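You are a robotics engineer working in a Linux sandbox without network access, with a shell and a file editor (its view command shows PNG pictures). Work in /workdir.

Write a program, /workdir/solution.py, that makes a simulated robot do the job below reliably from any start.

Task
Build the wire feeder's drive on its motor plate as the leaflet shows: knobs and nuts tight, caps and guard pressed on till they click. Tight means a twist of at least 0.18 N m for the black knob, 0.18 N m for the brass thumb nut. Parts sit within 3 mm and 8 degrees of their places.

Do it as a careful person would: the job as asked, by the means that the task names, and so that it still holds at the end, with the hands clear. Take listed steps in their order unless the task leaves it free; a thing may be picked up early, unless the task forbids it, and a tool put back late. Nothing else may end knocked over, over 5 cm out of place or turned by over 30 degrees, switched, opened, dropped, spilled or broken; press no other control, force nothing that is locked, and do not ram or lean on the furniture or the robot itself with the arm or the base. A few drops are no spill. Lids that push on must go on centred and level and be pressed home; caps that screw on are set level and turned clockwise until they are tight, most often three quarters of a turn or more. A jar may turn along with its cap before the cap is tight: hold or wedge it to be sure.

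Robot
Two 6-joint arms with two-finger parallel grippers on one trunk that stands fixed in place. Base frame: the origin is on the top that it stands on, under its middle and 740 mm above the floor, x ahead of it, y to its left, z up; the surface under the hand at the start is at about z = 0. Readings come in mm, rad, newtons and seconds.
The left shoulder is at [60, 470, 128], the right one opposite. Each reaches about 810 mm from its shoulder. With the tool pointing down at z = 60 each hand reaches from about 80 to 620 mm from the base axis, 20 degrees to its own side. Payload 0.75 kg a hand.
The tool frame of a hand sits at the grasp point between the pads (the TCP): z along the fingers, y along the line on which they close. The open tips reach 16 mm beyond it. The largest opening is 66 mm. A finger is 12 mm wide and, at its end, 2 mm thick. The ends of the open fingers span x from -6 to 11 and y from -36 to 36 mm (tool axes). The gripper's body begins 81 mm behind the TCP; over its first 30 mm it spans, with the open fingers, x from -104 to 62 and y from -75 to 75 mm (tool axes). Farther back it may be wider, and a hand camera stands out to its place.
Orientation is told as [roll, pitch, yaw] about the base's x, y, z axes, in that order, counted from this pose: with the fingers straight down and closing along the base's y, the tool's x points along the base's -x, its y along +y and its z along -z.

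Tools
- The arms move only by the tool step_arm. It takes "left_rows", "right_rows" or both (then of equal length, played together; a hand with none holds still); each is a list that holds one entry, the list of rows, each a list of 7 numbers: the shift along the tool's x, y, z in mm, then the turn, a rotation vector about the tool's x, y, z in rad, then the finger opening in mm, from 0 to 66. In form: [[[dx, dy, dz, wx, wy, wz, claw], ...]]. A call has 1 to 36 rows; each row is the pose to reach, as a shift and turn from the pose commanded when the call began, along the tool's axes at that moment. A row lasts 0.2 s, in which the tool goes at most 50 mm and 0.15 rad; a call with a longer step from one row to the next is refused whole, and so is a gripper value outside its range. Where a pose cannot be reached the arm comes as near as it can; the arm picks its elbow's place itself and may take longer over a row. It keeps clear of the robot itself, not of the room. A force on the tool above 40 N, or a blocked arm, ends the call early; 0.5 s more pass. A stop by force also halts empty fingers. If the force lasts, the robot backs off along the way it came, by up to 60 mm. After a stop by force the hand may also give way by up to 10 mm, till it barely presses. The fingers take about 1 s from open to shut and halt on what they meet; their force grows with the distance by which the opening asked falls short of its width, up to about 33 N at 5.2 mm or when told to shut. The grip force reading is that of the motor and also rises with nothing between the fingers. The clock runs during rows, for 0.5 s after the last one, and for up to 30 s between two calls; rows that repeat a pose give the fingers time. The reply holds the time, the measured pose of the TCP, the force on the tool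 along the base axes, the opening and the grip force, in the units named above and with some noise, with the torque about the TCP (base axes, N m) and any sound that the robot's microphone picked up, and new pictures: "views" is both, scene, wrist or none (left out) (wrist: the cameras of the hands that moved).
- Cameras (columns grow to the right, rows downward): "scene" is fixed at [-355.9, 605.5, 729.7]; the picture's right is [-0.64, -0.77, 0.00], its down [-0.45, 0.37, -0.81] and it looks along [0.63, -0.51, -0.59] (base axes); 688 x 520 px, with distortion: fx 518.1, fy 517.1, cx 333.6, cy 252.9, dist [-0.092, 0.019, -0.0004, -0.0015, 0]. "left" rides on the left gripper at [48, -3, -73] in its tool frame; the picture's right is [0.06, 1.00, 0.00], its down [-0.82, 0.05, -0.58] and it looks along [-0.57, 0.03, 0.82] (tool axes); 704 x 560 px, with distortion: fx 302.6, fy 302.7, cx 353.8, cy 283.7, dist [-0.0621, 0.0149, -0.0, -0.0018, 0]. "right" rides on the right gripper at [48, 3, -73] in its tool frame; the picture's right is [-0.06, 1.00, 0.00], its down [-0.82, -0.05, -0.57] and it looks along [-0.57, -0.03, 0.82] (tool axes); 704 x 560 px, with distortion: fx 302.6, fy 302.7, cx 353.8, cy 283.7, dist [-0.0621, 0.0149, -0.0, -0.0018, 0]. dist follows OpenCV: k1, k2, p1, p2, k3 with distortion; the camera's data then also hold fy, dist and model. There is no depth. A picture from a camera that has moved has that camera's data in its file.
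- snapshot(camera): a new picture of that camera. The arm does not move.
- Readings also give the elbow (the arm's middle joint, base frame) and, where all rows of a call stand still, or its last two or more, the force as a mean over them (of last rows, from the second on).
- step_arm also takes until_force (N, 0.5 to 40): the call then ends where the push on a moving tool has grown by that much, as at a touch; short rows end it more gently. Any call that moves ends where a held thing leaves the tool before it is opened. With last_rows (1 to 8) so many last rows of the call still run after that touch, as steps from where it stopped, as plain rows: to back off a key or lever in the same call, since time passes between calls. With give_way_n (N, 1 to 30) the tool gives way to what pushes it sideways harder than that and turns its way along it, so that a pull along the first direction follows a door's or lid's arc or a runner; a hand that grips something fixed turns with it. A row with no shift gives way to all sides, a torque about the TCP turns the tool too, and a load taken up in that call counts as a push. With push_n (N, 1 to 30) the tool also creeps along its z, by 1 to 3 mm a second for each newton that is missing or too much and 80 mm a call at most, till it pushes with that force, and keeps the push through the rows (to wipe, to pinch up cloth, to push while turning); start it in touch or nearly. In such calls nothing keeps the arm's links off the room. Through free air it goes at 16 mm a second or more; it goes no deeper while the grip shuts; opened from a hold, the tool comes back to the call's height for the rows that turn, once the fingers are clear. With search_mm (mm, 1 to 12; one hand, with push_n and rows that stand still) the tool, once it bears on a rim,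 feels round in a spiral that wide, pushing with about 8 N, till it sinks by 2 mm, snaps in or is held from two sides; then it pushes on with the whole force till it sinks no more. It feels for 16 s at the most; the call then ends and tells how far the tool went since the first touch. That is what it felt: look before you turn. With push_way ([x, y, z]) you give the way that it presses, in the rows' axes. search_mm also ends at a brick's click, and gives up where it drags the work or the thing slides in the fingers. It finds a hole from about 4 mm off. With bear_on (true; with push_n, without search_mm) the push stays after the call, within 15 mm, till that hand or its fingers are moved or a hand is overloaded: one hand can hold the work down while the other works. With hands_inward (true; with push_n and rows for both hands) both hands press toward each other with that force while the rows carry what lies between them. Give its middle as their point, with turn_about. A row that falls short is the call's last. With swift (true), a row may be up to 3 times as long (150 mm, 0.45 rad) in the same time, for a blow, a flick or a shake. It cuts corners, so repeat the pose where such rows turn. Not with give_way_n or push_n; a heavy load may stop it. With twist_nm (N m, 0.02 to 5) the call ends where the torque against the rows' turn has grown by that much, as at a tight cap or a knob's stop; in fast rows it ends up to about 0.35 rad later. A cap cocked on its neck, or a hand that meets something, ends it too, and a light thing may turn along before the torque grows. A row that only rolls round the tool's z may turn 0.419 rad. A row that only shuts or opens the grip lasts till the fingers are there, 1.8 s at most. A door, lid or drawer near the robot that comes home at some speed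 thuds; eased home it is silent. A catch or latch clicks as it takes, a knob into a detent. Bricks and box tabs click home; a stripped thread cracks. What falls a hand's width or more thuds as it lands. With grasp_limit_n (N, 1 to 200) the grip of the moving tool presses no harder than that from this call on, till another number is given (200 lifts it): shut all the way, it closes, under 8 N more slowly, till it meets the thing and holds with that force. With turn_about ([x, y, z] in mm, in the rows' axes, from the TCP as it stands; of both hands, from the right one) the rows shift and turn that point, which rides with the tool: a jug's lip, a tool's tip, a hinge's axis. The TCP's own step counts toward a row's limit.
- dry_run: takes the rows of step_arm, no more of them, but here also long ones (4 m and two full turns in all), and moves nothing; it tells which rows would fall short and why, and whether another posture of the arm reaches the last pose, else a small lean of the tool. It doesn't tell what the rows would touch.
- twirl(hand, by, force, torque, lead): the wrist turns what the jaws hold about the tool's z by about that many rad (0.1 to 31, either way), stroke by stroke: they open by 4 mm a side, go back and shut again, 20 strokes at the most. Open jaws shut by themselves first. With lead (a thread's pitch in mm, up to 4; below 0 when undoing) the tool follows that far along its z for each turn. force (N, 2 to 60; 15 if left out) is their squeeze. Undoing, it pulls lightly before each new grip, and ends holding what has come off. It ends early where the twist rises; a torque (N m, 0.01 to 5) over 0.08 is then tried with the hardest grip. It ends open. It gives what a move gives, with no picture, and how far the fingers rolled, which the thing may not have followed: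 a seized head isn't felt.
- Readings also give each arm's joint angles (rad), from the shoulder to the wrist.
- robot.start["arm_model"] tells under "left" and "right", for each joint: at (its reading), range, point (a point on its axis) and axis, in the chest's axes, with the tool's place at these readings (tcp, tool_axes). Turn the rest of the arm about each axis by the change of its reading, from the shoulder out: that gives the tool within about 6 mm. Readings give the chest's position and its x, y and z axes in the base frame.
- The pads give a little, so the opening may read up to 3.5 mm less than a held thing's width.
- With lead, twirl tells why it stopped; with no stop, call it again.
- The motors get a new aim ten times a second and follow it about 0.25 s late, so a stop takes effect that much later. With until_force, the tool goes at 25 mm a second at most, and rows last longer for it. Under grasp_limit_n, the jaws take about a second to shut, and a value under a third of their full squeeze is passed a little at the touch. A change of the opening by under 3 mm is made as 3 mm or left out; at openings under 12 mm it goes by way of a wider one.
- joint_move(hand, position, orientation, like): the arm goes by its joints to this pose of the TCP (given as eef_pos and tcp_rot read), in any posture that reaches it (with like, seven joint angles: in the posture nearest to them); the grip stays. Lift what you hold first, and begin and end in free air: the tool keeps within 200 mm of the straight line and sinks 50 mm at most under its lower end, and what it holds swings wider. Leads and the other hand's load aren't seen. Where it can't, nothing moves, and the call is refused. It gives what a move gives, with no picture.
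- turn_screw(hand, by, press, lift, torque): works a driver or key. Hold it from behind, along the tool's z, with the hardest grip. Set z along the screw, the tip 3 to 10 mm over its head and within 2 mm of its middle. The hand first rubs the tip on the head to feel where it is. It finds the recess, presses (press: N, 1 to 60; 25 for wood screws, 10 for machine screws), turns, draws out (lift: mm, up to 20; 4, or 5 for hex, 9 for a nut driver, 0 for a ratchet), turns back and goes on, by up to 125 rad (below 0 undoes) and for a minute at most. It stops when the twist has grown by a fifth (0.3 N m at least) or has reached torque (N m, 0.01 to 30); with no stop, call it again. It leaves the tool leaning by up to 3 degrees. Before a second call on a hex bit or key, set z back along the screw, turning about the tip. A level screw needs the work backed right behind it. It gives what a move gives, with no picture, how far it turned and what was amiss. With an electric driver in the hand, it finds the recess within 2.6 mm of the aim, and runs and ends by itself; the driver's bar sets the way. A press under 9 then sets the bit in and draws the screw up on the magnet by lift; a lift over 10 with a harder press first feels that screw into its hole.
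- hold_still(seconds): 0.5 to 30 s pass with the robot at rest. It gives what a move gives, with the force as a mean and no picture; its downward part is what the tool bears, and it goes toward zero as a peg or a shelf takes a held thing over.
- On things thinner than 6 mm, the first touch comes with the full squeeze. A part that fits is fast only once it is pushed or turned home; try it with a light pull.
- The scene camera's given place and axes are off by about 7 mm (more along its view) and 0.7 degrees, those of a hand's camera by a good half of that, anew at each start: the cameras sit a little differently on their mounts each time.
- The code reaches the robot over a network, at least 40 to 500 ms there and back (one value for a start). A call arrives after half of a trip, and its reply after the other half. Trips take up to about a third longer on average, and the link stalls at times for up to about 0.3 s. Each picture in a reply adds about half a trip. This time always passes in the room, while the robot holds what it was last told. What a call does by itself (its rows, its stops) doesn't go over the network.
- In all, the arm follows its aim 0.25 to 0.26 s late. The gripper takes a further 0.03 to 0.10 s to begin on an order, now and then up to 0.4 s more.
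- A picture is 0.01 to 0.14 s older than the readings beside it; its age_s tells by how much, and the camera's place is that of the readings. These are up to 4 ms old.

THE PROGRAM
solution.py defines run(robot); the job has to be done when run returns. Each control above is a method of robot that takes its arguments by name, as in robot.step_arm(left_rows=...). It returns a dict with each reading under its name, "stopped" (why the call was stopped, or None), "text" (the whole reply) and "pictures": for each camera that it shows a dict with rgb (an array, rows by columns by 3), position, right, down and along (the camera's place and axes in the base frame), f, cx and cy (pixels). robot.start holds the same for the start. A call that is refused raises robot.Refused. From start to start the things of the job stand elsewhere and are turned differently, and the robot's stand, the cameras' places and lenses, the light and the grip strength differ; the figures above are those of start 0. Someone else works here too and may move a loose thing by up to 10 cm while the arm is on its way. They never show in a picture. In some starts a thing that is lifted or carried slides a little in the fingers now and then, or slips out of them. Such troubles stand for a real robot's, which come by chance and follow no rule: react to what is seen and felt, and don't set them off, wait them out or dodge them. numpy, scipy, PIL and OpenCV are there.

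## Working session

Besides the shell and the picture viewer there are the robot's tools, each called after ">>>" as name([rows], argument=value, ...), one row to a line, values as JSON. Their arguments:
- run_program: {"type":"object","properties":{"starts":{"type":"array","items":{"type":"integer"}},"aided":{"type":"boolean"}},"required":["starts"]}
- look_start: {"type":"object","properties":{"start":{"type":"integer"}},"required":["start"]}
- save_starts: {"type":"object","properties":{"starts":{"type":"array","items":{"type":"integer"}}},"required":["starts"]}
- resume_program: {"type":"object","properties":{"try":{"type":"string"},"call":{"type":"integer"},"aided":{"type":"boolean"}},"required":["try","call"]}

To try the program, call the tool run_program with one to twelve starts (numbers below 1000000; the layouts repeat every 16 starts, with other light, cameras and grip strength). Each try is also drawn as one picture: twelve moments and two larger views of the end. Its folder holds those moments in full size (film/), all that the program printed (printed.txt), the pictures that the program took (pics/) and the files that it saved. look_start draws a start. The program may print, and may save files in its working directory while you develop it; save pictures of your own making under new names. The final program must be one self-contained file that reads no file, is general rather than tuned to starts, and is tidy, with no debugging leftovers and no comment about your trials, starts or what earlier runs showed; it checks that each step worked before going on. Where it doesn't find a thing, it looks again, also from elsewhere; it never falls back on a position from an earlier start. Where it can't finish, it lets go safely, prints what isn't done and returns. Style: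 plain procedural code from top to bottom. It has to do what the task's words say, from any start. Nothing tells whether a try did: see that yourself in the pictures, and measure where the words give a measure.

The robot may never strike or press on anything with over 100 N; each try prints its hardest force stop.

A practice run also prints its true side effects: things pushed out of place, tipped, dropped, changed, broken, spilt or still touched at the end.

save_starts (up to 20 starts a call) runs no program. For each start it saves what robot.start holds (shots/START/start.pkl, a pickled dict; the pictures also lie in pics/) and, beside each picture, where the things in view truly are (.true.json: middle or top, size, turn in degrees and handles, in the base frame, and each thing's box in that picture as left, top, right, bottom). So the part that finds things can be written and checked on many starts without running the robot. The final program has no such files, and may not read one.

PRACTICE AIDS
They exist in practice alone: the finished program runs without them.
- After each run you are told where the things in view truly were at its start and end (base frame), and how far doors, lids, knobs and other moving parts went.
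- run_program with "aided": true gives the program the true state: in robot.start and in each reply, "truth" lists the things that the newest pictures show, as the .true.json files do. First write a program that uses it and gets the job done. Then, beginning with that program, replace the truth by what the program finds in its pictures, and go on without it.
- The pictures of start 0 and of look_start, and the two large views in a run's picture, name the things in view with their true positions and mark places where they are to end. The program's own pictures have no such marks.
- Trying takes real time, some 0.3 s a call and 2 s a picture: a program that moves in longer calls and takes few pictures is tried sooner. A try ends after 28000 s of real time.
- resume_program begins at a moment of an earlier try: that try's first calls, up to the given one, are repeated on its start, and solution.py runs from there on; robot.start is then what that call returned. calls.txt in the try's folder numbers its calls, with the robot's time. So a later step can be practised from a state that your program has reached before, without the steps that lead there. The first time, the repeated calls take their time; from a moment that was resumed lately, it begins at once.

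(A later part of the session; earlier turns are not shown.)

View /workdir/pics/leaf.png

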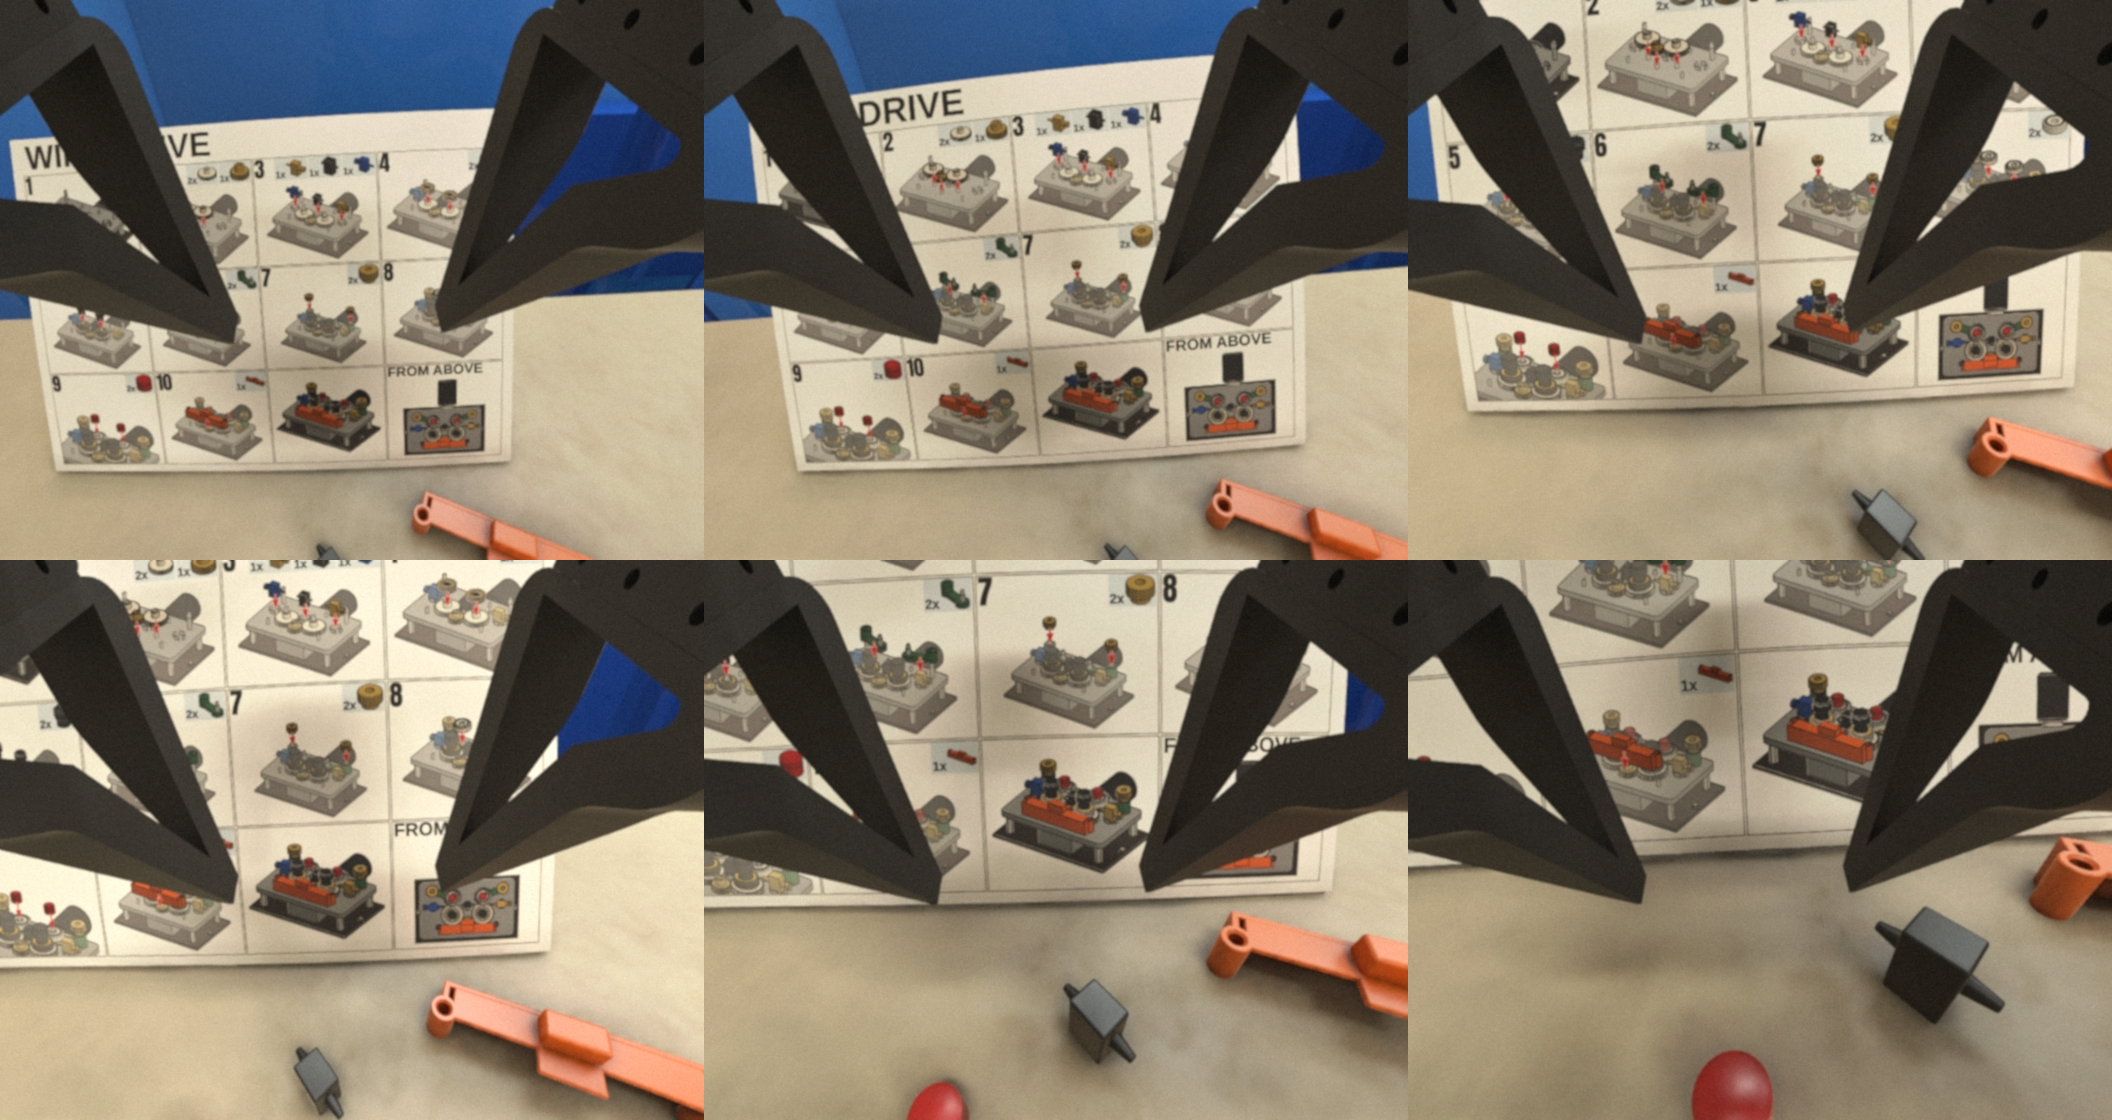

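```bash
cd /workdir; python3 -c "
import pickle,cv2,numpy as np
for s in range(16):
    st=pickle.load(open(f'shots/{s}/start.pkl','rb'))
    o=[]
    for h in ('left','right'):
        p=st['pictures'][h]
        g=cv2.cvtColor(p['rgb'],cv2.COLOR_RGB2GRAY).astype(np.float32)
        gx=np.abs(np.diff(g,axis=1)); 
        noise=np.median(np.abs(cv2.Laplacian(g,cv2.CV_32F)))
        o.append(f\"{h} edge {np.percentile(gx,99.8):.0f} noise {noise:.1f} f {p['f']} {p['fy']} c {p['cx']} {p['cy']} d {p['dist'][:2]} mean {p['rgb'].reshape(-1,3).mean(0).round()}\")
    print(s,' | '.join(o))
st=pickle.load(open(f'shots/0/start.pkl','rb'))
for h in ('left','right'):
    m=st['arm_model'][h]; P=np.array(m['point']); 
    print(m['at']); print(np.linalg.norm(P[3]-P[1]),np.linalg.norm(P[5]-P[3]),np.linalg.norm(np.array(m['tcp'])-P[5]))
    a=P[3]-P[1]; b=P[5]-P[3]; print(np.arctan2(np.hypot(a[0],a[1]),a[2]), np.arccos(a@b/np.linalg.norm(a)/np.linalg.norm(b)))
from scipy.spatial.transform import Rotation as Rot
for s in range(16):
    st=pickle.load(open(f'shots/{s}/start.pkl','rb'))
    o=[]
    for h in ('left','right'):
        p=st['pictures'][h]; R=Rot.from_euler('xyz',st[h+'_tcp_rot']).as_matrix()@np.diag([-1,1,-1])
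        o.append(f\"{(R.T@(p['position']-st[h+'_eef_pos'])).round(1)} {(R.T@p['right']).round(3)} {(R.T@p['along']).round(3)} sh {st['arm_model'][h]['point'][1]}\")
    print(s,*o)
"
```

```text
0 left edge 53 noise 2.0 f 302.6 302.7 c 353.8 283.7 d [-0.0621  0.0149] mean [110. 102.  93.] | right edge 67 noise 2.0 f 302.6 302.7 c 353.8 283.7 d [-0.0621  0.0149] mean [115. 115. 108.]
1 left edge 79 noise 3.0 f 302.6 302.7 c 353.8 283.7 d [-0.0621  0.0149] mean [137. 128. 112.] | right edge 51 noise 4.0 f 302.6 302.7 c 353.8 283.7 d [-0.0621  0.0149] mean [138. 129. 112.]
2 left edge 44 noise 3.0 f 302.6 302.7 c 353.8 283.7 d [-0.0621  0.0149] mean [118. 111.  97.] | right edge 66 noise 4.0 f 302.6 302.7 c 353.8 283.7 d [-0.0621  0.0149] mean [119. 113. 101.]
3 left edge 82 noise 2.0 f 302.6 302.7 c 353.8 283.7 d [-0.0621  0.0149] mean [148. 143. 131.] | right edge 83 noise 3.0 f 302.6 302.7 c 353.8 283.7 d [-0.0621  0.0149] mean [147. 136. 118.]
4 left edge 72 noise 3.0 f 302.6 302.7 c 353.8 283.7 d [-0.0621  0.0149] mean [122. 108.  95.] | right edge 70 noise 3.0 f 302.6 302.7 c 353.8 283.7 d [-0.0621  0.0149] mean [125. 111.  97.]
5 left edge 90 noise 2.0 f 302.6 302.7 c 353.8 283.7 d [-0.0621  0.0149] mean [124. 110.  94.] | right edge 73 noise 2.0 f 302.6 302.7 c 353.8 283.7 d [-0.0621  0.0149] mean [138. 121. 100.]
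6 left edge 50 noise 2.0 f 302.6 302.7 c 353.8 283.7 d [-0.0621  0.0149] mean [131. 113.  93.] | right edge 65 noise 3.0 f 302.6 302.7 c 353.8 283.7 d [-0.0621  0.0149] mean [119. 104.  86.]
7 left edge 66 noise 2.0 f 302.6 302.7 c 353.8 283.7 d [-0.0621  0.0149] mean [138. 133. 126.] | right edge 79 noise 5.0 f 302.6 302.7 c 353.8 283.7 d [-0.0621  0.0149] mean [141. 132. 124.]
8 left edge 68 noise 3.0 f 302.6 302.7 c 353.8 283.7 d [-0.0621  0.0149] mean [118. 110.  95.] | right edge 34 noise 2.0 f 302.6 302.7 c 353.8 283.7 d [-0.0621  0.0149] mean [93. 95. 89.]
9 left edge 65 noise 3.0 f 302.6 302.7 c 353.8 283.7 d [-0.0621  0.0149] mean [110. 104.  93.] | right edge 49 noise 4.0 f 302.6 302.7 c 353.8 283.7 d [-0.0621  0.0149] mean [131. 117. 100.]
10 left edge 128 noise 4.0 f 302.6 302.7 c 353.8 283.7 d [-0.0621  0.0149] mean [132. 125. 111.] | right edge 43 noise 2.0 f 302.6 302.7 c 353.8 283.7 d [-0.0621  0.0149] mean [111. 112. 105.]
11 left edge 27 noise 3.0 f 302.6 302.7 c 353.8 283.7 d [-0.0621  0.0149] mean [55. 51. 44.] | right edge 60 noise 2.0 f 302.6 302.7 c 353.8 283.7 d [-0.0621  0.0149] mean [123. 123. 109.]
12 left edge 64 noise 2.0 f 302.6 302.7 c 353.8 283.7 d [-0.0621  0.0149] mean [113. 102.  86.] | right edge 99 noise 6.0 f 302.6 302.7 c 353.8 283.7 d [-0.0621  0.0149] mean [114. 106.  90.]
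13 left edge 70 noise 2.0 f 302.6 302.7 c 353.8 283.7 d [-0.0621  0.0149] mean [116. 107.  92.] | right edge 100 noise 2.0 f 302.6 302.7 c 353.8 283.7 d [-0.0621  0.0149] mean [154. 142. 120.]
14 left edge 60 noise 3.0 f 302.6 302.7 c 353.8 283.7 d [-0.0621  0.0149] mean [115. 109. 101.] | right edge 68 noise 2.0 f 302.6 302.7 c 353.8 283.7 d [-0.0621  0.0149] mean [130. 126. 120.]
15 left edge 77 noise 4.0 f 302.6 302.7 c 353.8 283.7 d [-0.0621  0.0149] mean [91. 91. 84.] | right edge 85 noise 5.0 f 302.6 302.7 c 353.8 283.7 d [-0.0621  0.0149] mean [107. 108. 107.]
[0.53145, -0.13439, 0.0, 1.42401, -0.0007, 1.8668, 0.52988]
305.87706680952726 300.0605772173346 199.82081973608257
0.06143599400619928 1.2280543102445942
[0.0014, -0.06562, 0.0, 1.73137, 0.00017, 1.49156, 0.0007]
305.9002124876673 299.9477954578096 199.8225212532361
0.1304781052146322 1.535143498273489
0 [ 48.1  -2.3 -73.1] [0.06  0.998 0.002] [-0.574  0.033  0.818] sh [60.0, 470.0, 0.0] [ 46.6   2.5 -73. ] [-0.059  0.998  0.001] [-0.572 -0.034  0.819] sh [60.0, -470.0, 0.0]
1 [ 47.9  -2.8 -73.4] [0.059 0.998 0.   ] [-0.575  0.034  0.817] sh [60.0, 470.0, 0.0] [ 47.4   1.4 -72.8] [-0.061  0.998 -0.002] [-0.575 -0.034  0.817] sh [60.0, -470.0, 0.0]
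2 [ 47.7  -2.5 -73.5] [0.06  0.998 0.001] [-0.573  0.034  0.819] sh [60.0, 470.0, 0.0] [ 46.9   3.5 -72.8] [-0.061  0.998  0.001] [-0.574 -0.035  0.818] sh [60.0, -470.0, 0.0]
3 [ 48.   -3.  -73.4] [ 0.062  0.998 -0.001] [-0.573  0.036  0.819] sh [60.0, 470.0, 0.0] [ 46.4   3.3 -72.6] [-0.058  0.998 -0.001] [-0.574 -0.033  0.818] sh [60.0, -470.0, 0.0]
4 [ 47.6  -2.7 -73.3] [ 0.06   0.998 -0.   ] [-0.574  0.035  0.818] sh [60.0, 470.0, 0.0] [ 46.9   1.9 -73. ] [-0.06   0.998 -0.   ] [-0.575 -0.034  0.818] sh [60.0, -470.0, 0.0]
5 [ 47.5  -2.6 -73.5] [ 0.062  0.998 -0.   ] [-0.572  0.035  0.819] sh [60.0, 470.0, 0.0] [ 48.3   2.2 -73.1] [-0.057  0.998  0.001] [-0.573 -0.034  0.819] sh [60.0, -470.0, 0.0]
6 [ 47.7  -2.6 -73.8] [ 0.061  0.998 -0.   ] [-0.573  0.035  0.819] sh [60.0, 470.0, 0.0] [ 47.1   1.8 -72.9] [-0.059  0.998 -0.   ] [-0.573 -0.034  0.819] sh [60.0, -470.0, 0.0]
7 [ 48.1  -2.7 -73.5] [ 0.061  0.998 -0.   ] [-0.574  0.035  0.818] sh [60.0, 470.0, 0.0] [ 48.2   3.5 -71.8] [-0.058  0.998 -0.002] [-0.573 -0.032  0.819] sh [60.0, -470.0, 0.0]
8 [ 47.5  -3.1 -73.4] [0.057 0.998 0.001] [-0.573  0.032  0.819] sh [60.0, 470.0, 0.0] [ 48.9   3.4 -72.9] [-0.06   0.998  0.001] [-0.573 -0.036  0.819] sh [60.0, -470.0, 0.0]
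9 [ 48.   -2.4 -73.4] [0.061 0.998 0.001] [-0.573  0.034  0.818] sh [60.0, 470.0, 0.0] [ 46.4   2.4 -72.6] [-0.058  0.998 -0.   ] [-0.574 -0.033  0.819] sh [60.0, -470.0, 0.0]
10 [ 47.7  -2.3 -73.4] [0.059 0.998 0.   ] [-0.574  0.034  0.818] sh [60.0, 470.0, 0.0] [ 47.4   2.  -73. ] [-0.06   0.998 -0.001] [-0.574 -0.034  0.818] sh [60.0, -470.0, 0.0]
11 [ 47.7  -2.7 -73.4] [ 0.06   0.998 -0.001] [-0.573  0.035  0.819] sh [60.0, 470.0, 0.0] [ 47.3   2.  -72.8] [-0.06   0.998 -0.002] [-0.574 -0.033  0.818] sh [60.0, -470.0, 0.0]
12 [ 47.3  -2.8 -73.3] [ 0.06   0.998 -0.001] [-0.575  0.036  0.818] sh [60.0, 470.0, 0.0] [ 48.7   2.1 -72.7] [-0.059  0.998 -0.001] [-0.575 -0.033  0.818] sh [60.0, -470.0, 0.0]
13 [ 47.3  -3.1 -73.3] [ 0.059  0.998 -0.001] [-0.575  0.034  0.818] sh [60.0, 470.0, 0.0] [ 48.9   2.1 -72.9] [-0.06   0.998  0.001] [-0.574 -0.036  0.818] sh [60.0, -470.0, 0.0]
14 [ 47.2  -2.8 -73.3] [ 0.06   0.998 -0.   ] [-0.575  0.034  0.818] sh [60.0, 470.0, 0.0] [ 48.8   2.9 -72.7] [-0.06   0.998  0.   ] [-0.575 -0.035  0.818] sh [60.0, -470.0, 0.0]
15 [ 47.6  -3.1 -73.4] [ 0.061  0.998 -0.001] [-0.576  0.036  0.817] sh [60.0, 470.0, 0.0] [ 48.4   2.8 -72.9] [-0.06   0.998 -0.001] [-0.574 -0.033  0.818] sh [60.0, -470.0, 0.0]
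```

```bash
cd /workdir; cat > dev/lib0.py <<'EOF'
import numpy as np, cv2, pickle, time
from scipy.spatial.transform import Rotation as Rot
R0 = np.diag([-1.0, 1.0, -1.0])
SH = {'left': np.array([60., 470., 128.]), 'right': np.array([60., -470., 128.])}
def rpy(r):
    return Rot.from_euler('xyz', r).as_matrix() @ R0
def to_rpy(R):
    return Rot.from_matrix(R @ R0.T).as_euler('xyz')
def rv(w): return Rot.from_rotvec(w).as_matrix()
def ik(h, p, R):
    w = np.asarray(p, float) - 200*R[:,2] - SH[h]
    d = np.linalg.norm(w); a, b = 305.9, 300.0
    if d > a+b-0.5: return None
    q1 = np.arctan2(w[1], w[0])
    bend = np.arccos((d*d-a*a-b*b)/(2*a*b))
    up = np.arctan2(np.hypot(w[0], w[1]), w[2]) - np.arctan2(b*np.sin(bend), a+b*np.cos(bend))
    q2 = up-0.1965; q4 = bend+0.1965
    F = rv([0,0,q1]) @ rv([0,q2+q4,0])
    M = F.T @ R
    q5, q6, q7 = Rot.from_matrix(M).as_euler('ZYZ')
    return np.array([q1,q2,q4,q5,q6,q7]), d
def ok(h, p, R):
    s = ik(h,p,R)
    if s is None: return False
    q, d = s
    return d < 595 and -1.7<q[1]<1.15 and q[2]<3.0 and q[4]<2.12 and abs(q[5])<2.95 and abs(q[3])<2.9
class S: pass
def init(robot):
    S.robot = robot; S.last = robot.start
    S.claw = {h: robot.start[h+'_width'] for h in SH}
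    S.log = []
def meas(h, r=None):
    r = r or S.last
    return np.array(r[h+'_eef_pos'], float), rpy(r[h+'_tcp_rot'])
def call(name, **kw):
    r = getattr(S.robot, name)(**kw)
    if 'left_eef_pos' in r: S.last = r
    if r['stopped']: print('STOPPED', r['stopped'])
    return r
def shift(h, d, w=(0,0,0), claw=None, step=40, astep=0.13, hold=0, n=None, **kw):
    """base-frame shift d and base-frame rotvec w"""
    _, Rc = meas(h)
    if claw is not None: S.claw[h] = claw
    d = Rc.T @ np.array(d, float); w = Rc.T @ np.array(w, float)
    n = n or max(1, int(np.ceil(max(np.linalg.norm(d)/step, np.linalg.norm(w)/astep))))
    rows = [[*(d*k/n), *(w*k/n), S.claw[h]] for k in range(1, n+1)]
    rows += [rows[-1]]*hold
    return call('step_arm', **{h+'_rows': [[[float(v) for v in r] for r in rows]]}, **kw)
def move(h, p=None, R=None, **kw):
    p0, Rc = meas(h)
    p = p0 if p is None else np.array(p, float); R = Rc if R is None else R
    if not ok(h,p,R): print('UNREACHABLE', h, p, to_rpy(R)); return None
    return shift(h, p-p0, Rot.from_matrix(R @ Rc.T).as_rotvec(), **kw)
def snap(h, tag=None):
    r = S.robot.snapshot(camera=h)
    S.log.append(dict(tag=tag, hand=h, pic=r['pictures'][h], truth=r.get('truth'), last={k:v for k,v in S.last.items() if k not in ('pictures','truth','text')}))
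    return r['pictures'][h]
def dump(name='log.pkl'):
    pickle.dump(S.log, open(name,'wb'))
def K_of(p): return np.array([[p['f'],0,p['cx']],[0,p['fy'],p['cy']],[0,0,1.]])
def Rc_of(p): return np.array([p['right'],p['down'],p['along']],float).T
def ground(p, uv, z=0):
    n = cv2.undistortPoints(np.array(uv,float).reshape(-1,1,2), K_of(p), np.array(p['dist'])).reshape(-1,2)
    d = np.c_[n, np.ones(len(n))] @ Rc_of(p).T
    return p['position'] + d*((z-p['position'][2])/d[:,2:3])
def aim(h, target, dist, R, uv=(0.0,-0.35)):
    """TCP position so that target lies at the normalised picture place uv, dist from the camera"""
    s = 1 if h=='left' else -1
    C = np.array([[0.06*s,0.998,0],[-0.8175,0.049*s,-0.574],[-0.573,0.0345*s,0.819]]).T
    ray = C @ np.array([uv[0],uv[1],1.]); ray /= np.linalg.norm(ray)
    return np.array(target,float) - R @ (np.array([47.7,-2.7*s,-73.3]) + ray*dist)
EOF
cd dev; python3 -c "
from lib0 import *
st=pickle.load(open('../shots/3/start.pkl','rb'))
print(ground(st['pictures']['scene'],[(226,242),(397,167)]))
print(ground(st['pictures']['scene'],[(405,258)],40))
print(ground(st['pictures']['scene'],[(410,195)],20))
for h in SH:
    print(ik(h,*meas(h,st)), st[h+'_joint angles'])
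"
python3 -c "
from PIL import Image
im=Image.new('RGB',(704*2,560))
im.paste(Image.open('/workdir/shots/3/pics/000_left.png').rotate(180),(0,0));im.paste(Image.open('/workdir/shots/3/pics/000_right.png').rotate(180),(704,0)); im.save('/workdir/pics/t.png')"
```

```text
[[ 522.29976798  123.55984079    0.        ]
 [ 504.38604125 -300.73752342    0.        ]]
[[249.21621897 -74.77231327  40.        ]]
[[ 393.69935157 -230.09836981   20.        ]]
(array([-6.93282554e-01,  6.19641400e-02,  1.43128491e+00,  1.37733654e-03,
        1.66241887e+00, -6.88116187e-01]), np.float64(494.05707037196413)) [0.693, 0.063, 0.0, 1.431, 0.0, 1.663, 0.688]
(array([ 9.36471868e-01,  4.76427717e-01,  8.29763549e-01, -1.12558684e-03,
        1.85200921e+00,  9.34105472e-01]), np.float64(575.7833766577179)) [0.935, 0.476, 0.0, 0.831, 0.0, 1.85, 0.934]
```

View /workdir/pics/t.png

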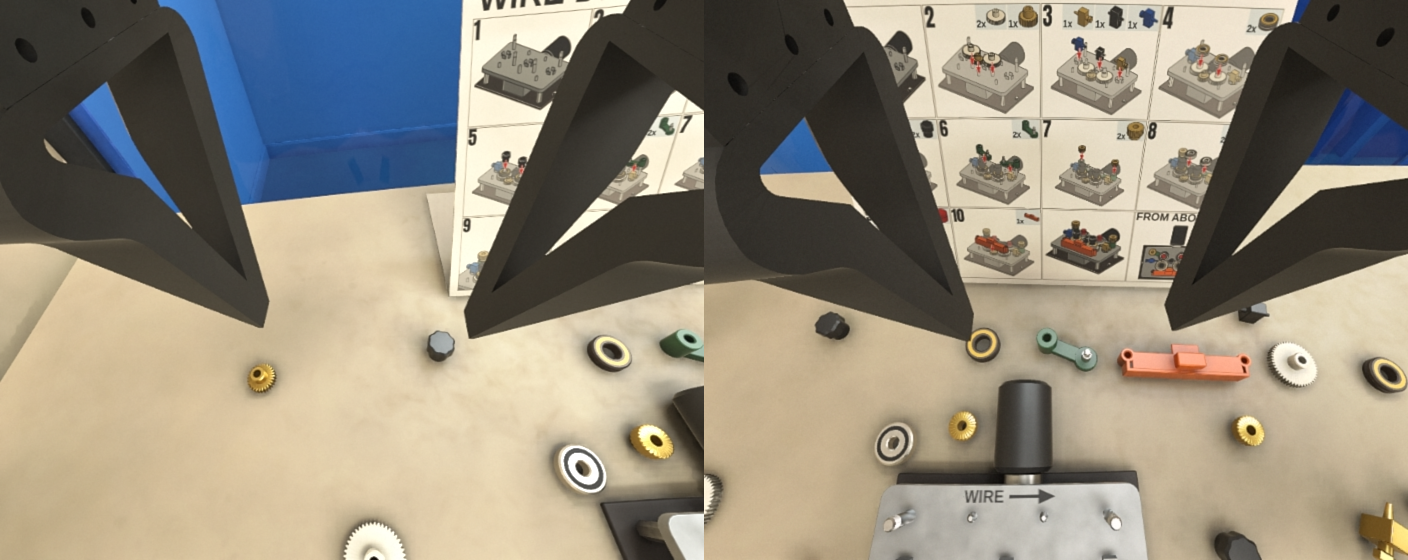

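```bash
cd /workdir/dev; python3 -c "
from lib0 import *
st=pickle.load(open('../shots/3/start.pkl','rb'))
p=st['pictures']['scene']
# top-left corner of leaflet lies in the vertical plane through the bottom-left corner
for z in (200,220,240,260,280): print(z, ground(p,[(185,55),(355,38)],z))
"
cd /workdir; cat dev/lib0.py > solution.py; cat >> solution.py <<'EOF'
def run(robot):
    init(robot)
    A = np.array([522.,123.5,0]); B = np.array([504.,-300.,0])
    u = (B-A)/np.linalg.norm(B-A); n = np.array([-u[1],u[0],0]); 
    if n[0]<0: n=-n
    v = n*np.sin(0.55)+np.array([0,0,1])*np.cos(0.55)
    move('right',[300,-400,250],rpy([0,0,0]))
    for h,cols in (('left',(0,1)),('right',(2,3))):
        for c in cols:
            for row in (2,1,0):
                T = A + u*(57+103*c) + v*(50+86*row)
                for pit in (-0.45,-0.6,-0.8):
                    R = rpy([0,pit,0]); P = aim(h,T,165,R,uv=(0,0.15))
                    if ok(h,P,R): break
                else:
                    R = rpy([0.35*(1 if h=='right' else -1),-0.7,0]); P = aim(h,T,170,R,uv=(0,0.15))
                print(h,c,row,P.round(),ok(h,P,R))
                if move(h,P,R): snap(h,f'leaf{row}{c}')
        move(h,[330,300 if h=='left' else -350,250],rpy([0,0,0]))
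    C = np.array([249.,-75.,45])
    for h in ('right',):
        for (pit,roll,yaw,dist) in ((0.0,0,0,260),(0.3,0,0,230),(0.45,0,0,220),(0,0,0,190),(0,0,0.8,200),(0,0,1.57,200),(0,0,2.3,200),(0,0,3.0,200),(0,0,-0.8,200),(0,0,-1.57,200),(-0.3,0,0.8,220),(-0.4,0,1.57,220)):
            R = rv([0,0,yaw]) @ rpy([roll,pit,0]); P = aim(h,C,dist,R,uv=(0,-0.4))
            print(pit,yaw,P.round(),ok(h,P,R))
            if P[2]>110 and move(h,P,R): snap(h,'plate')
    dump()
EOF
```

```text
200 [[ 901.20094346  -27.82239345  200.        ]
 [ 738.27943132 -372.97414518  200.        ]]
220 [[ 857.72442576   -8.20453164  220.        ]
 [ 700.86060138 -340.52297786  220.        ]]
240 [[ 814.24790806   11.41333017  240.        ]
 [ 663.44177144 -308.07181053  240.        ]]
260 [[ 770.77139037   31.03119199  260.        ]
 [ 626.02294149 -275.62064321  260.        ]]
280 [[ 727.29487267   50.6490538   280.        ]
 [ 588.60411155 -243.16947589  280.        ]]
```

>>> run_program(starts=[3], aided=true)

```text
start 3: the program ran to its end; ended at 66 s after 49 calls; force stops 0; side effects: none; picture: runs/004_start3/film.png
truly, at the start (base frame, mm): brass pinion middle [410.0, 355.0, 10.0], turned 70.0 degrees; blue inlet guide middle [117.0, 197.0, 14.0], turned 52.0 degrees; black middle guide middle [435.0, -315.0, 14.0], turned 75.0 degrees; brass outlet guide middle [235.0, -358.0, 14.0], turned -37.0 degrees; white gear middle [258.0, 246.0, 11.0], turned 159.0 degrees; yellow drive roll middle [407.0, -9.0, 6.0], turned -130.0 degrees; green pressure arm middle [398.0, -100.0, 16.0], turned -114.0 degrees; silver pressure roll middle [309.0, 67.0, 6.0], turned -155.0 degrees; white gear middle [377.0, -345.0, 11.0], turned -91.0 degrees; yellow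 drive roll middle [361.0, -443.0, 6.0], turned -33.0 degrees; green pressure arm middle [228.0, -430.0, 16.0], turned -135.0 degrees; silver pressure roll middle [81.0, -149.0, 6.0], turned -151.0 degrees; black knob middle [426.0, 164.0, 14.0], turned -61.0 degrees; red cap middle [108.0, 249.0, 7.0], turned -145.0 degrees; brass thumb nut middle [324.0, 1.0, 9.0], turned -116.0 degrees; black knob middle [225.0, -229.0, 14.0], turned -125.0 degrees
truly, at the end (base frame, mm): brass pinion middle [410.0, 355.0, 10.0], turned 70.0 degrees; blue inlet guide middle [117.0, 197.0, 14.0], turned 52.0 degrees; black middle guide middle [435.0, -315.0, 14.0], turned 75.0 degrees; brass outlet guide middle [235.0, -358.0, 14.0], turned -37.0 degrees; white gear middle [258.0, 246.0, 11.0], turned 159.0 degrees; yellow drive roll middle [407.0, -9.0, 6.0], turned -130.0 degrees; green pressure arm middle [398.0, -100.0, 16.0], turned -114.0 degrees; silver pressure roll middle [309.0, 67.0, 6.0], turned -155.0 degrees; white gear middle [377.0, -345.0, 11.0], turned -91.0 degrees; yellow drive roll middle [361.0, -443.0, 6.0], turned -33.0 degrees; green pressure arm middle [228.0, -430.0, 16.0], turned -135.0 degrees; silver pressure roll middle [81.0, -149.0, 6.0], turned -151.0 degrees; black knob middle [426.0, 164.0, 14.0], turned -61.0 degrees; red cap middle [108.0, 249.0, 7.0], turned -145.0 degrees; brass thumb nut middle [324.0, 1.0, 9.0], turned -116.0 degrees; black knob middle [225.0, -229.0, 14.0], turned -125.0 degrees
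left 0 2 [556.  57. 174.] True
left 0 1 [511.  59. 129.] True
left 0 0 [466.  61.  56.] True
left 1 2 [547. -28. 182.] False
UNREACHABLE left [547.03305724 -28.24547294 181.64691658] [-3.50000000e-01 -7.00000000e-01 -5.55111512e-17]
left 1 1 [502. -26. 108.] True
left 1 0 [461. -42.  44.] True
right 2 2 [ 547. -140.  202.] True
right 2 1 [ 502. -138.  129.] True
right 2 0 [ 458. -136.   56.] True
right 3 2 [ 543. -243.  202.] True
right 3 1 [ 498. -241.  129.] True
right 3 0 [ 453. -239.   56.] True
0.0 0 [237. -74. 225.] True
0.3 0 [289. -75. 190.] True
0.45 0 [308. -75. 173.] True
0 0 [253. -75. 157.] True
0 0.8 [250. -74. 166.] True
0 1.57 [249. -73. 166.] True
0 2.3 [248. -74. 166.] True
0 3.0 [247. -75. 166.] True
0 -0.8 [250. -76. 166.] True
0 -1.57 [249. -77. 166.] True
-0.3 0.8 [ 218. -106.  179.] True
-0.4 1.57 [ 249. -132.  174.] True
```

```bash
cd /workdir; cat > dev/mont.py <<'EOF'
import numpy as np, cv2
from PIL import Image
def mont(imgs, cols, out, labels=None):
    h=max(i.shape[0] for i in imgs); w=max(i.shape[1] for i in imgs)
    rows=(len(imgs)+cols-1)//cols
    M=np.zeros((rows*h,cols*w,3),np.uint8)
    for k,i in enumerate(imgs):
        if i.ndim==2: i=np.dstack([i]*3)
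        i=np.ascontiguousarray(i).astype(np.uint8)
        if labels is not None:
            i=i.copy(); cv2.putText(i,str(labels[k]),(3,14),0,0.45,(0,0,0),3); cv2.putText(i,str(labels[k]),(3,14),0,0.45,(255,255,0),1)
        M[(k//cols)*h:(k//cols)*h+i.shape[0],(k%cols)*w:(k%cols)*w+i.shape[1]]=i
    Image.fromarray(M).save(out)
def up(i,s): return cv2.resize(i,None,fx=s,fy=s,interpolation=cv2.INTER_CUBIC)
EOF
cd dev; python3 -c "
from mont import *; import pickle
L=pickle.load(open('../runs/004_start3/log.pkl','rb'))
d={l['tag']:l for l in L if l['tag'].startswith('leaf')}
ims=[up(d[k]['pic']['rgb'][::-1,::-1][120:340,230:480],2.6) for k in ['leaf20','leaf22','leaf23','leaf10','leaf11','leaf12']]
mont(ims,3,'../pics/t.png')
ims=[up(d[k]['pic']['rgb'][::-1,::-1][120:340,230:480],2.6) for k in ['leaf13','leaf00','leaf01','leaf02','leaf03']]
mont(ims,3,'../pics/t2.png')
"
```

```text
(no output)
```

View /workdir/pics/t.png

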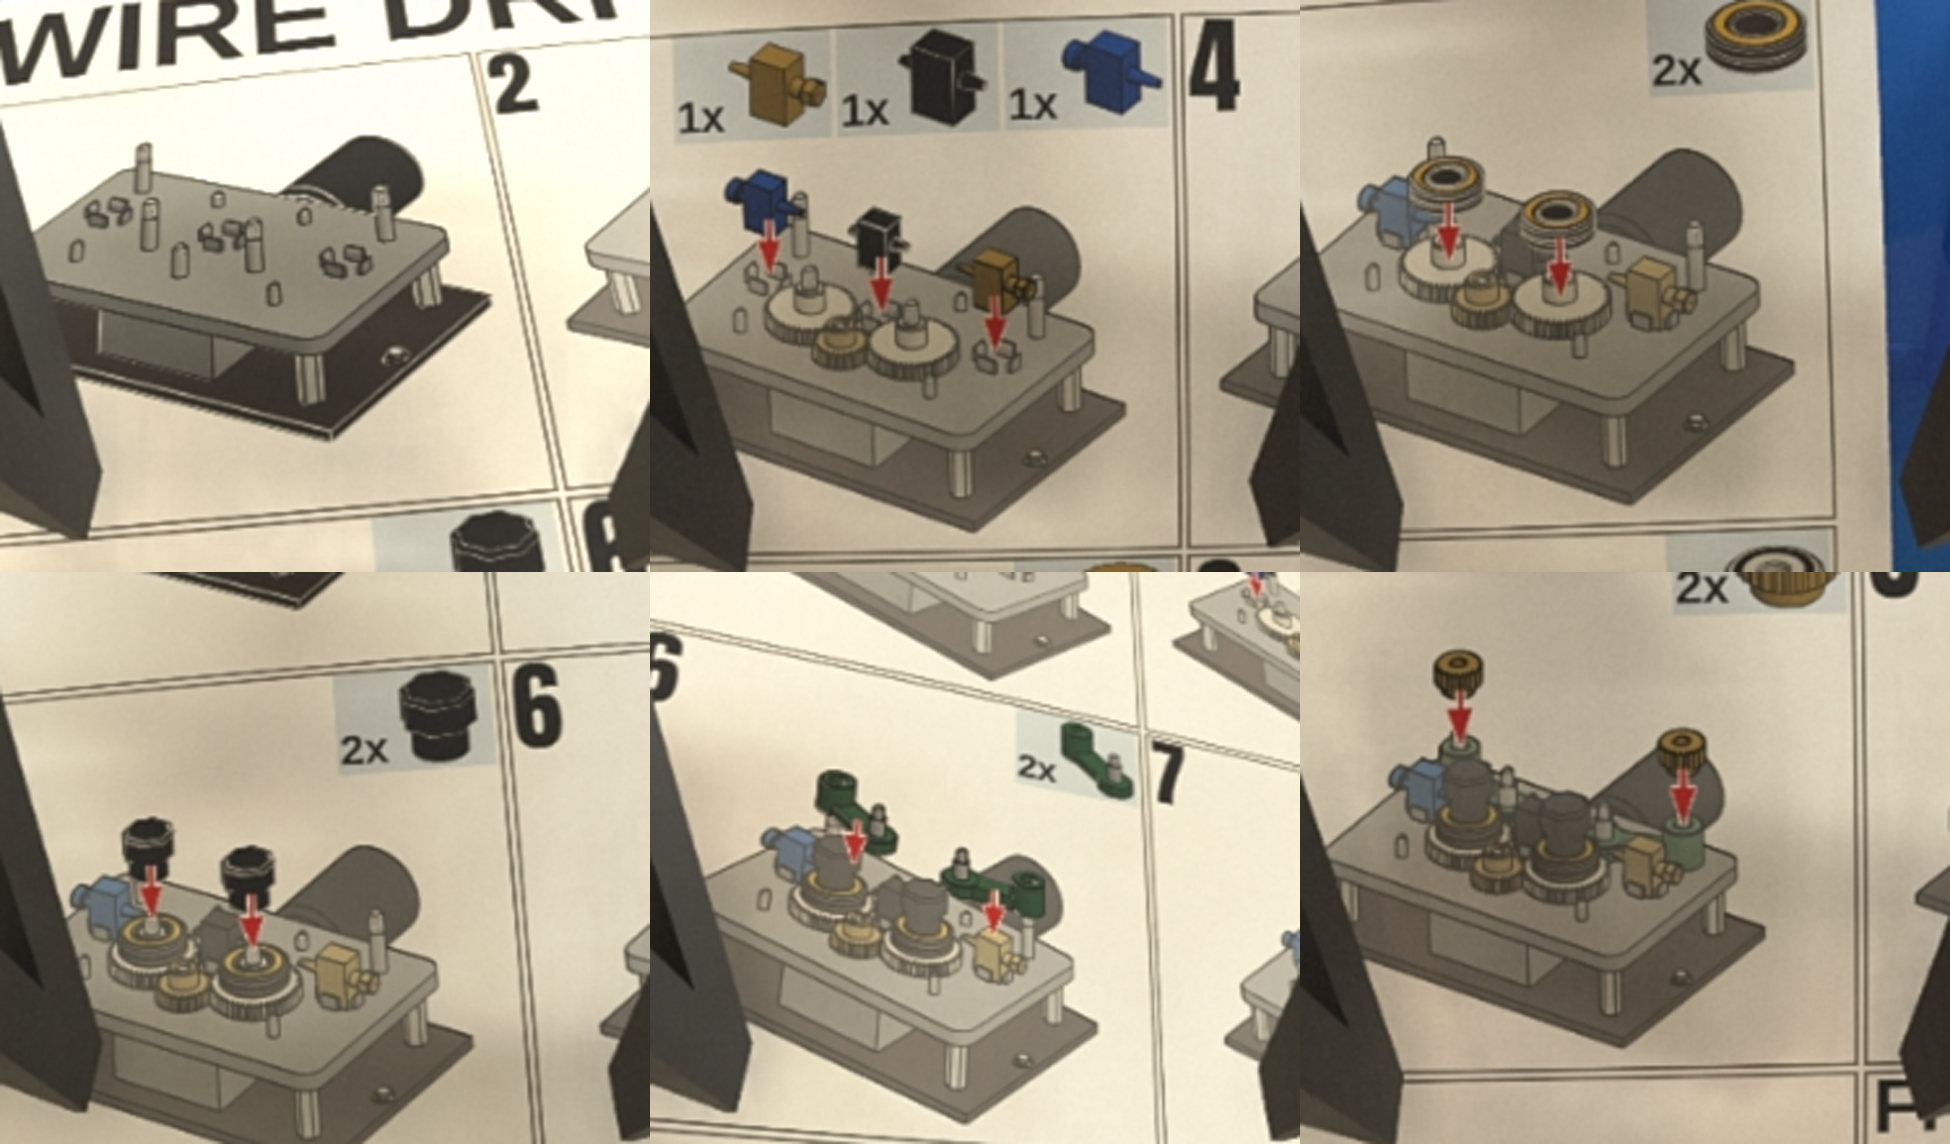

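View /workdir/pics/t2.png

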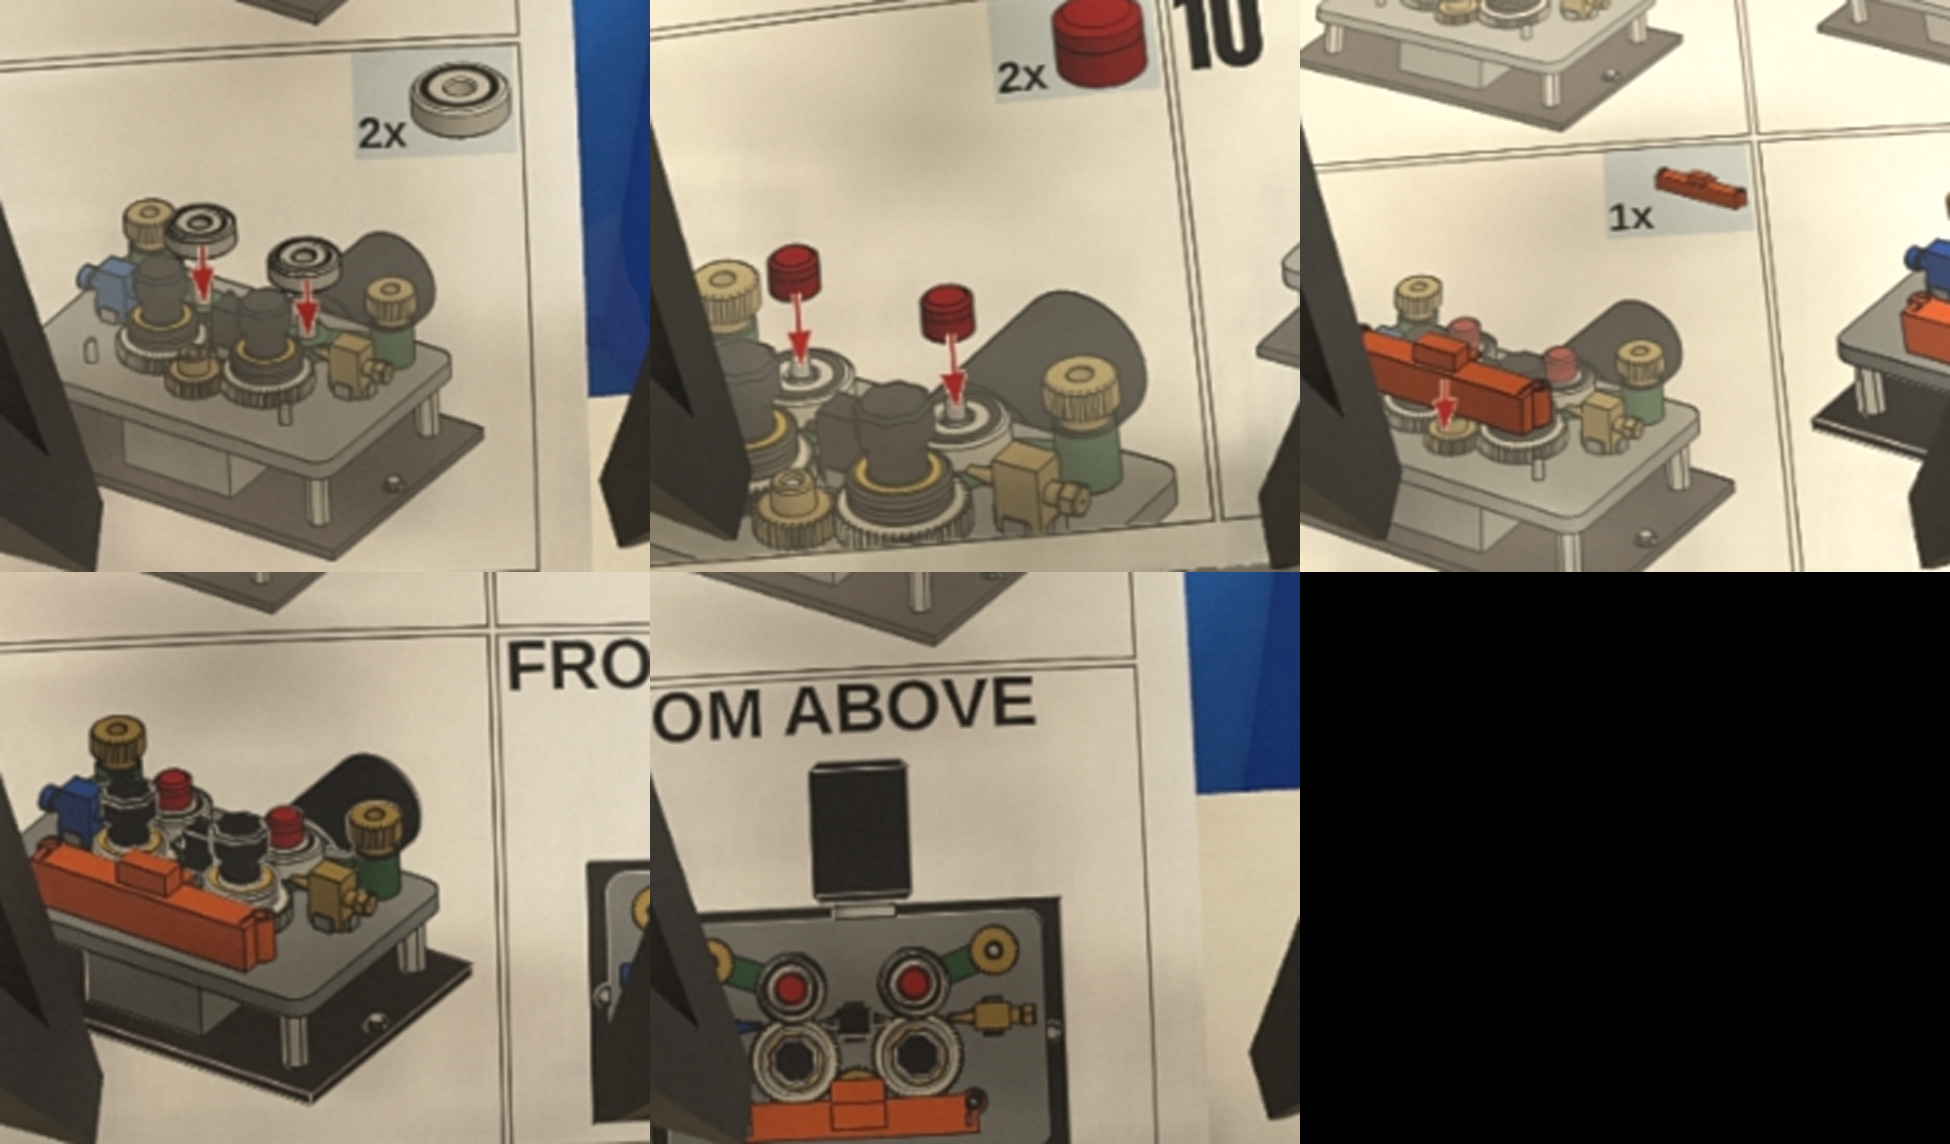

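```bash
cd /workdir/dev; python3 -c "
from mont import *; import pickle
L=pickle.load(open('../runs/004_start3/log.pkl','rb'))
P=[l for l in L if l['tag']=='plate']
mont([P[k]['pic']['rgb'][::-1,::-1] for k in (0,2,3,5,7,11)],3,'../pics/t.png')
mont([up(P[2]['pic']['rgb'][::-1,::-1][270:560,130:580],3)],1,'../pics/t2.png')
"
```

```text
(no output)
```

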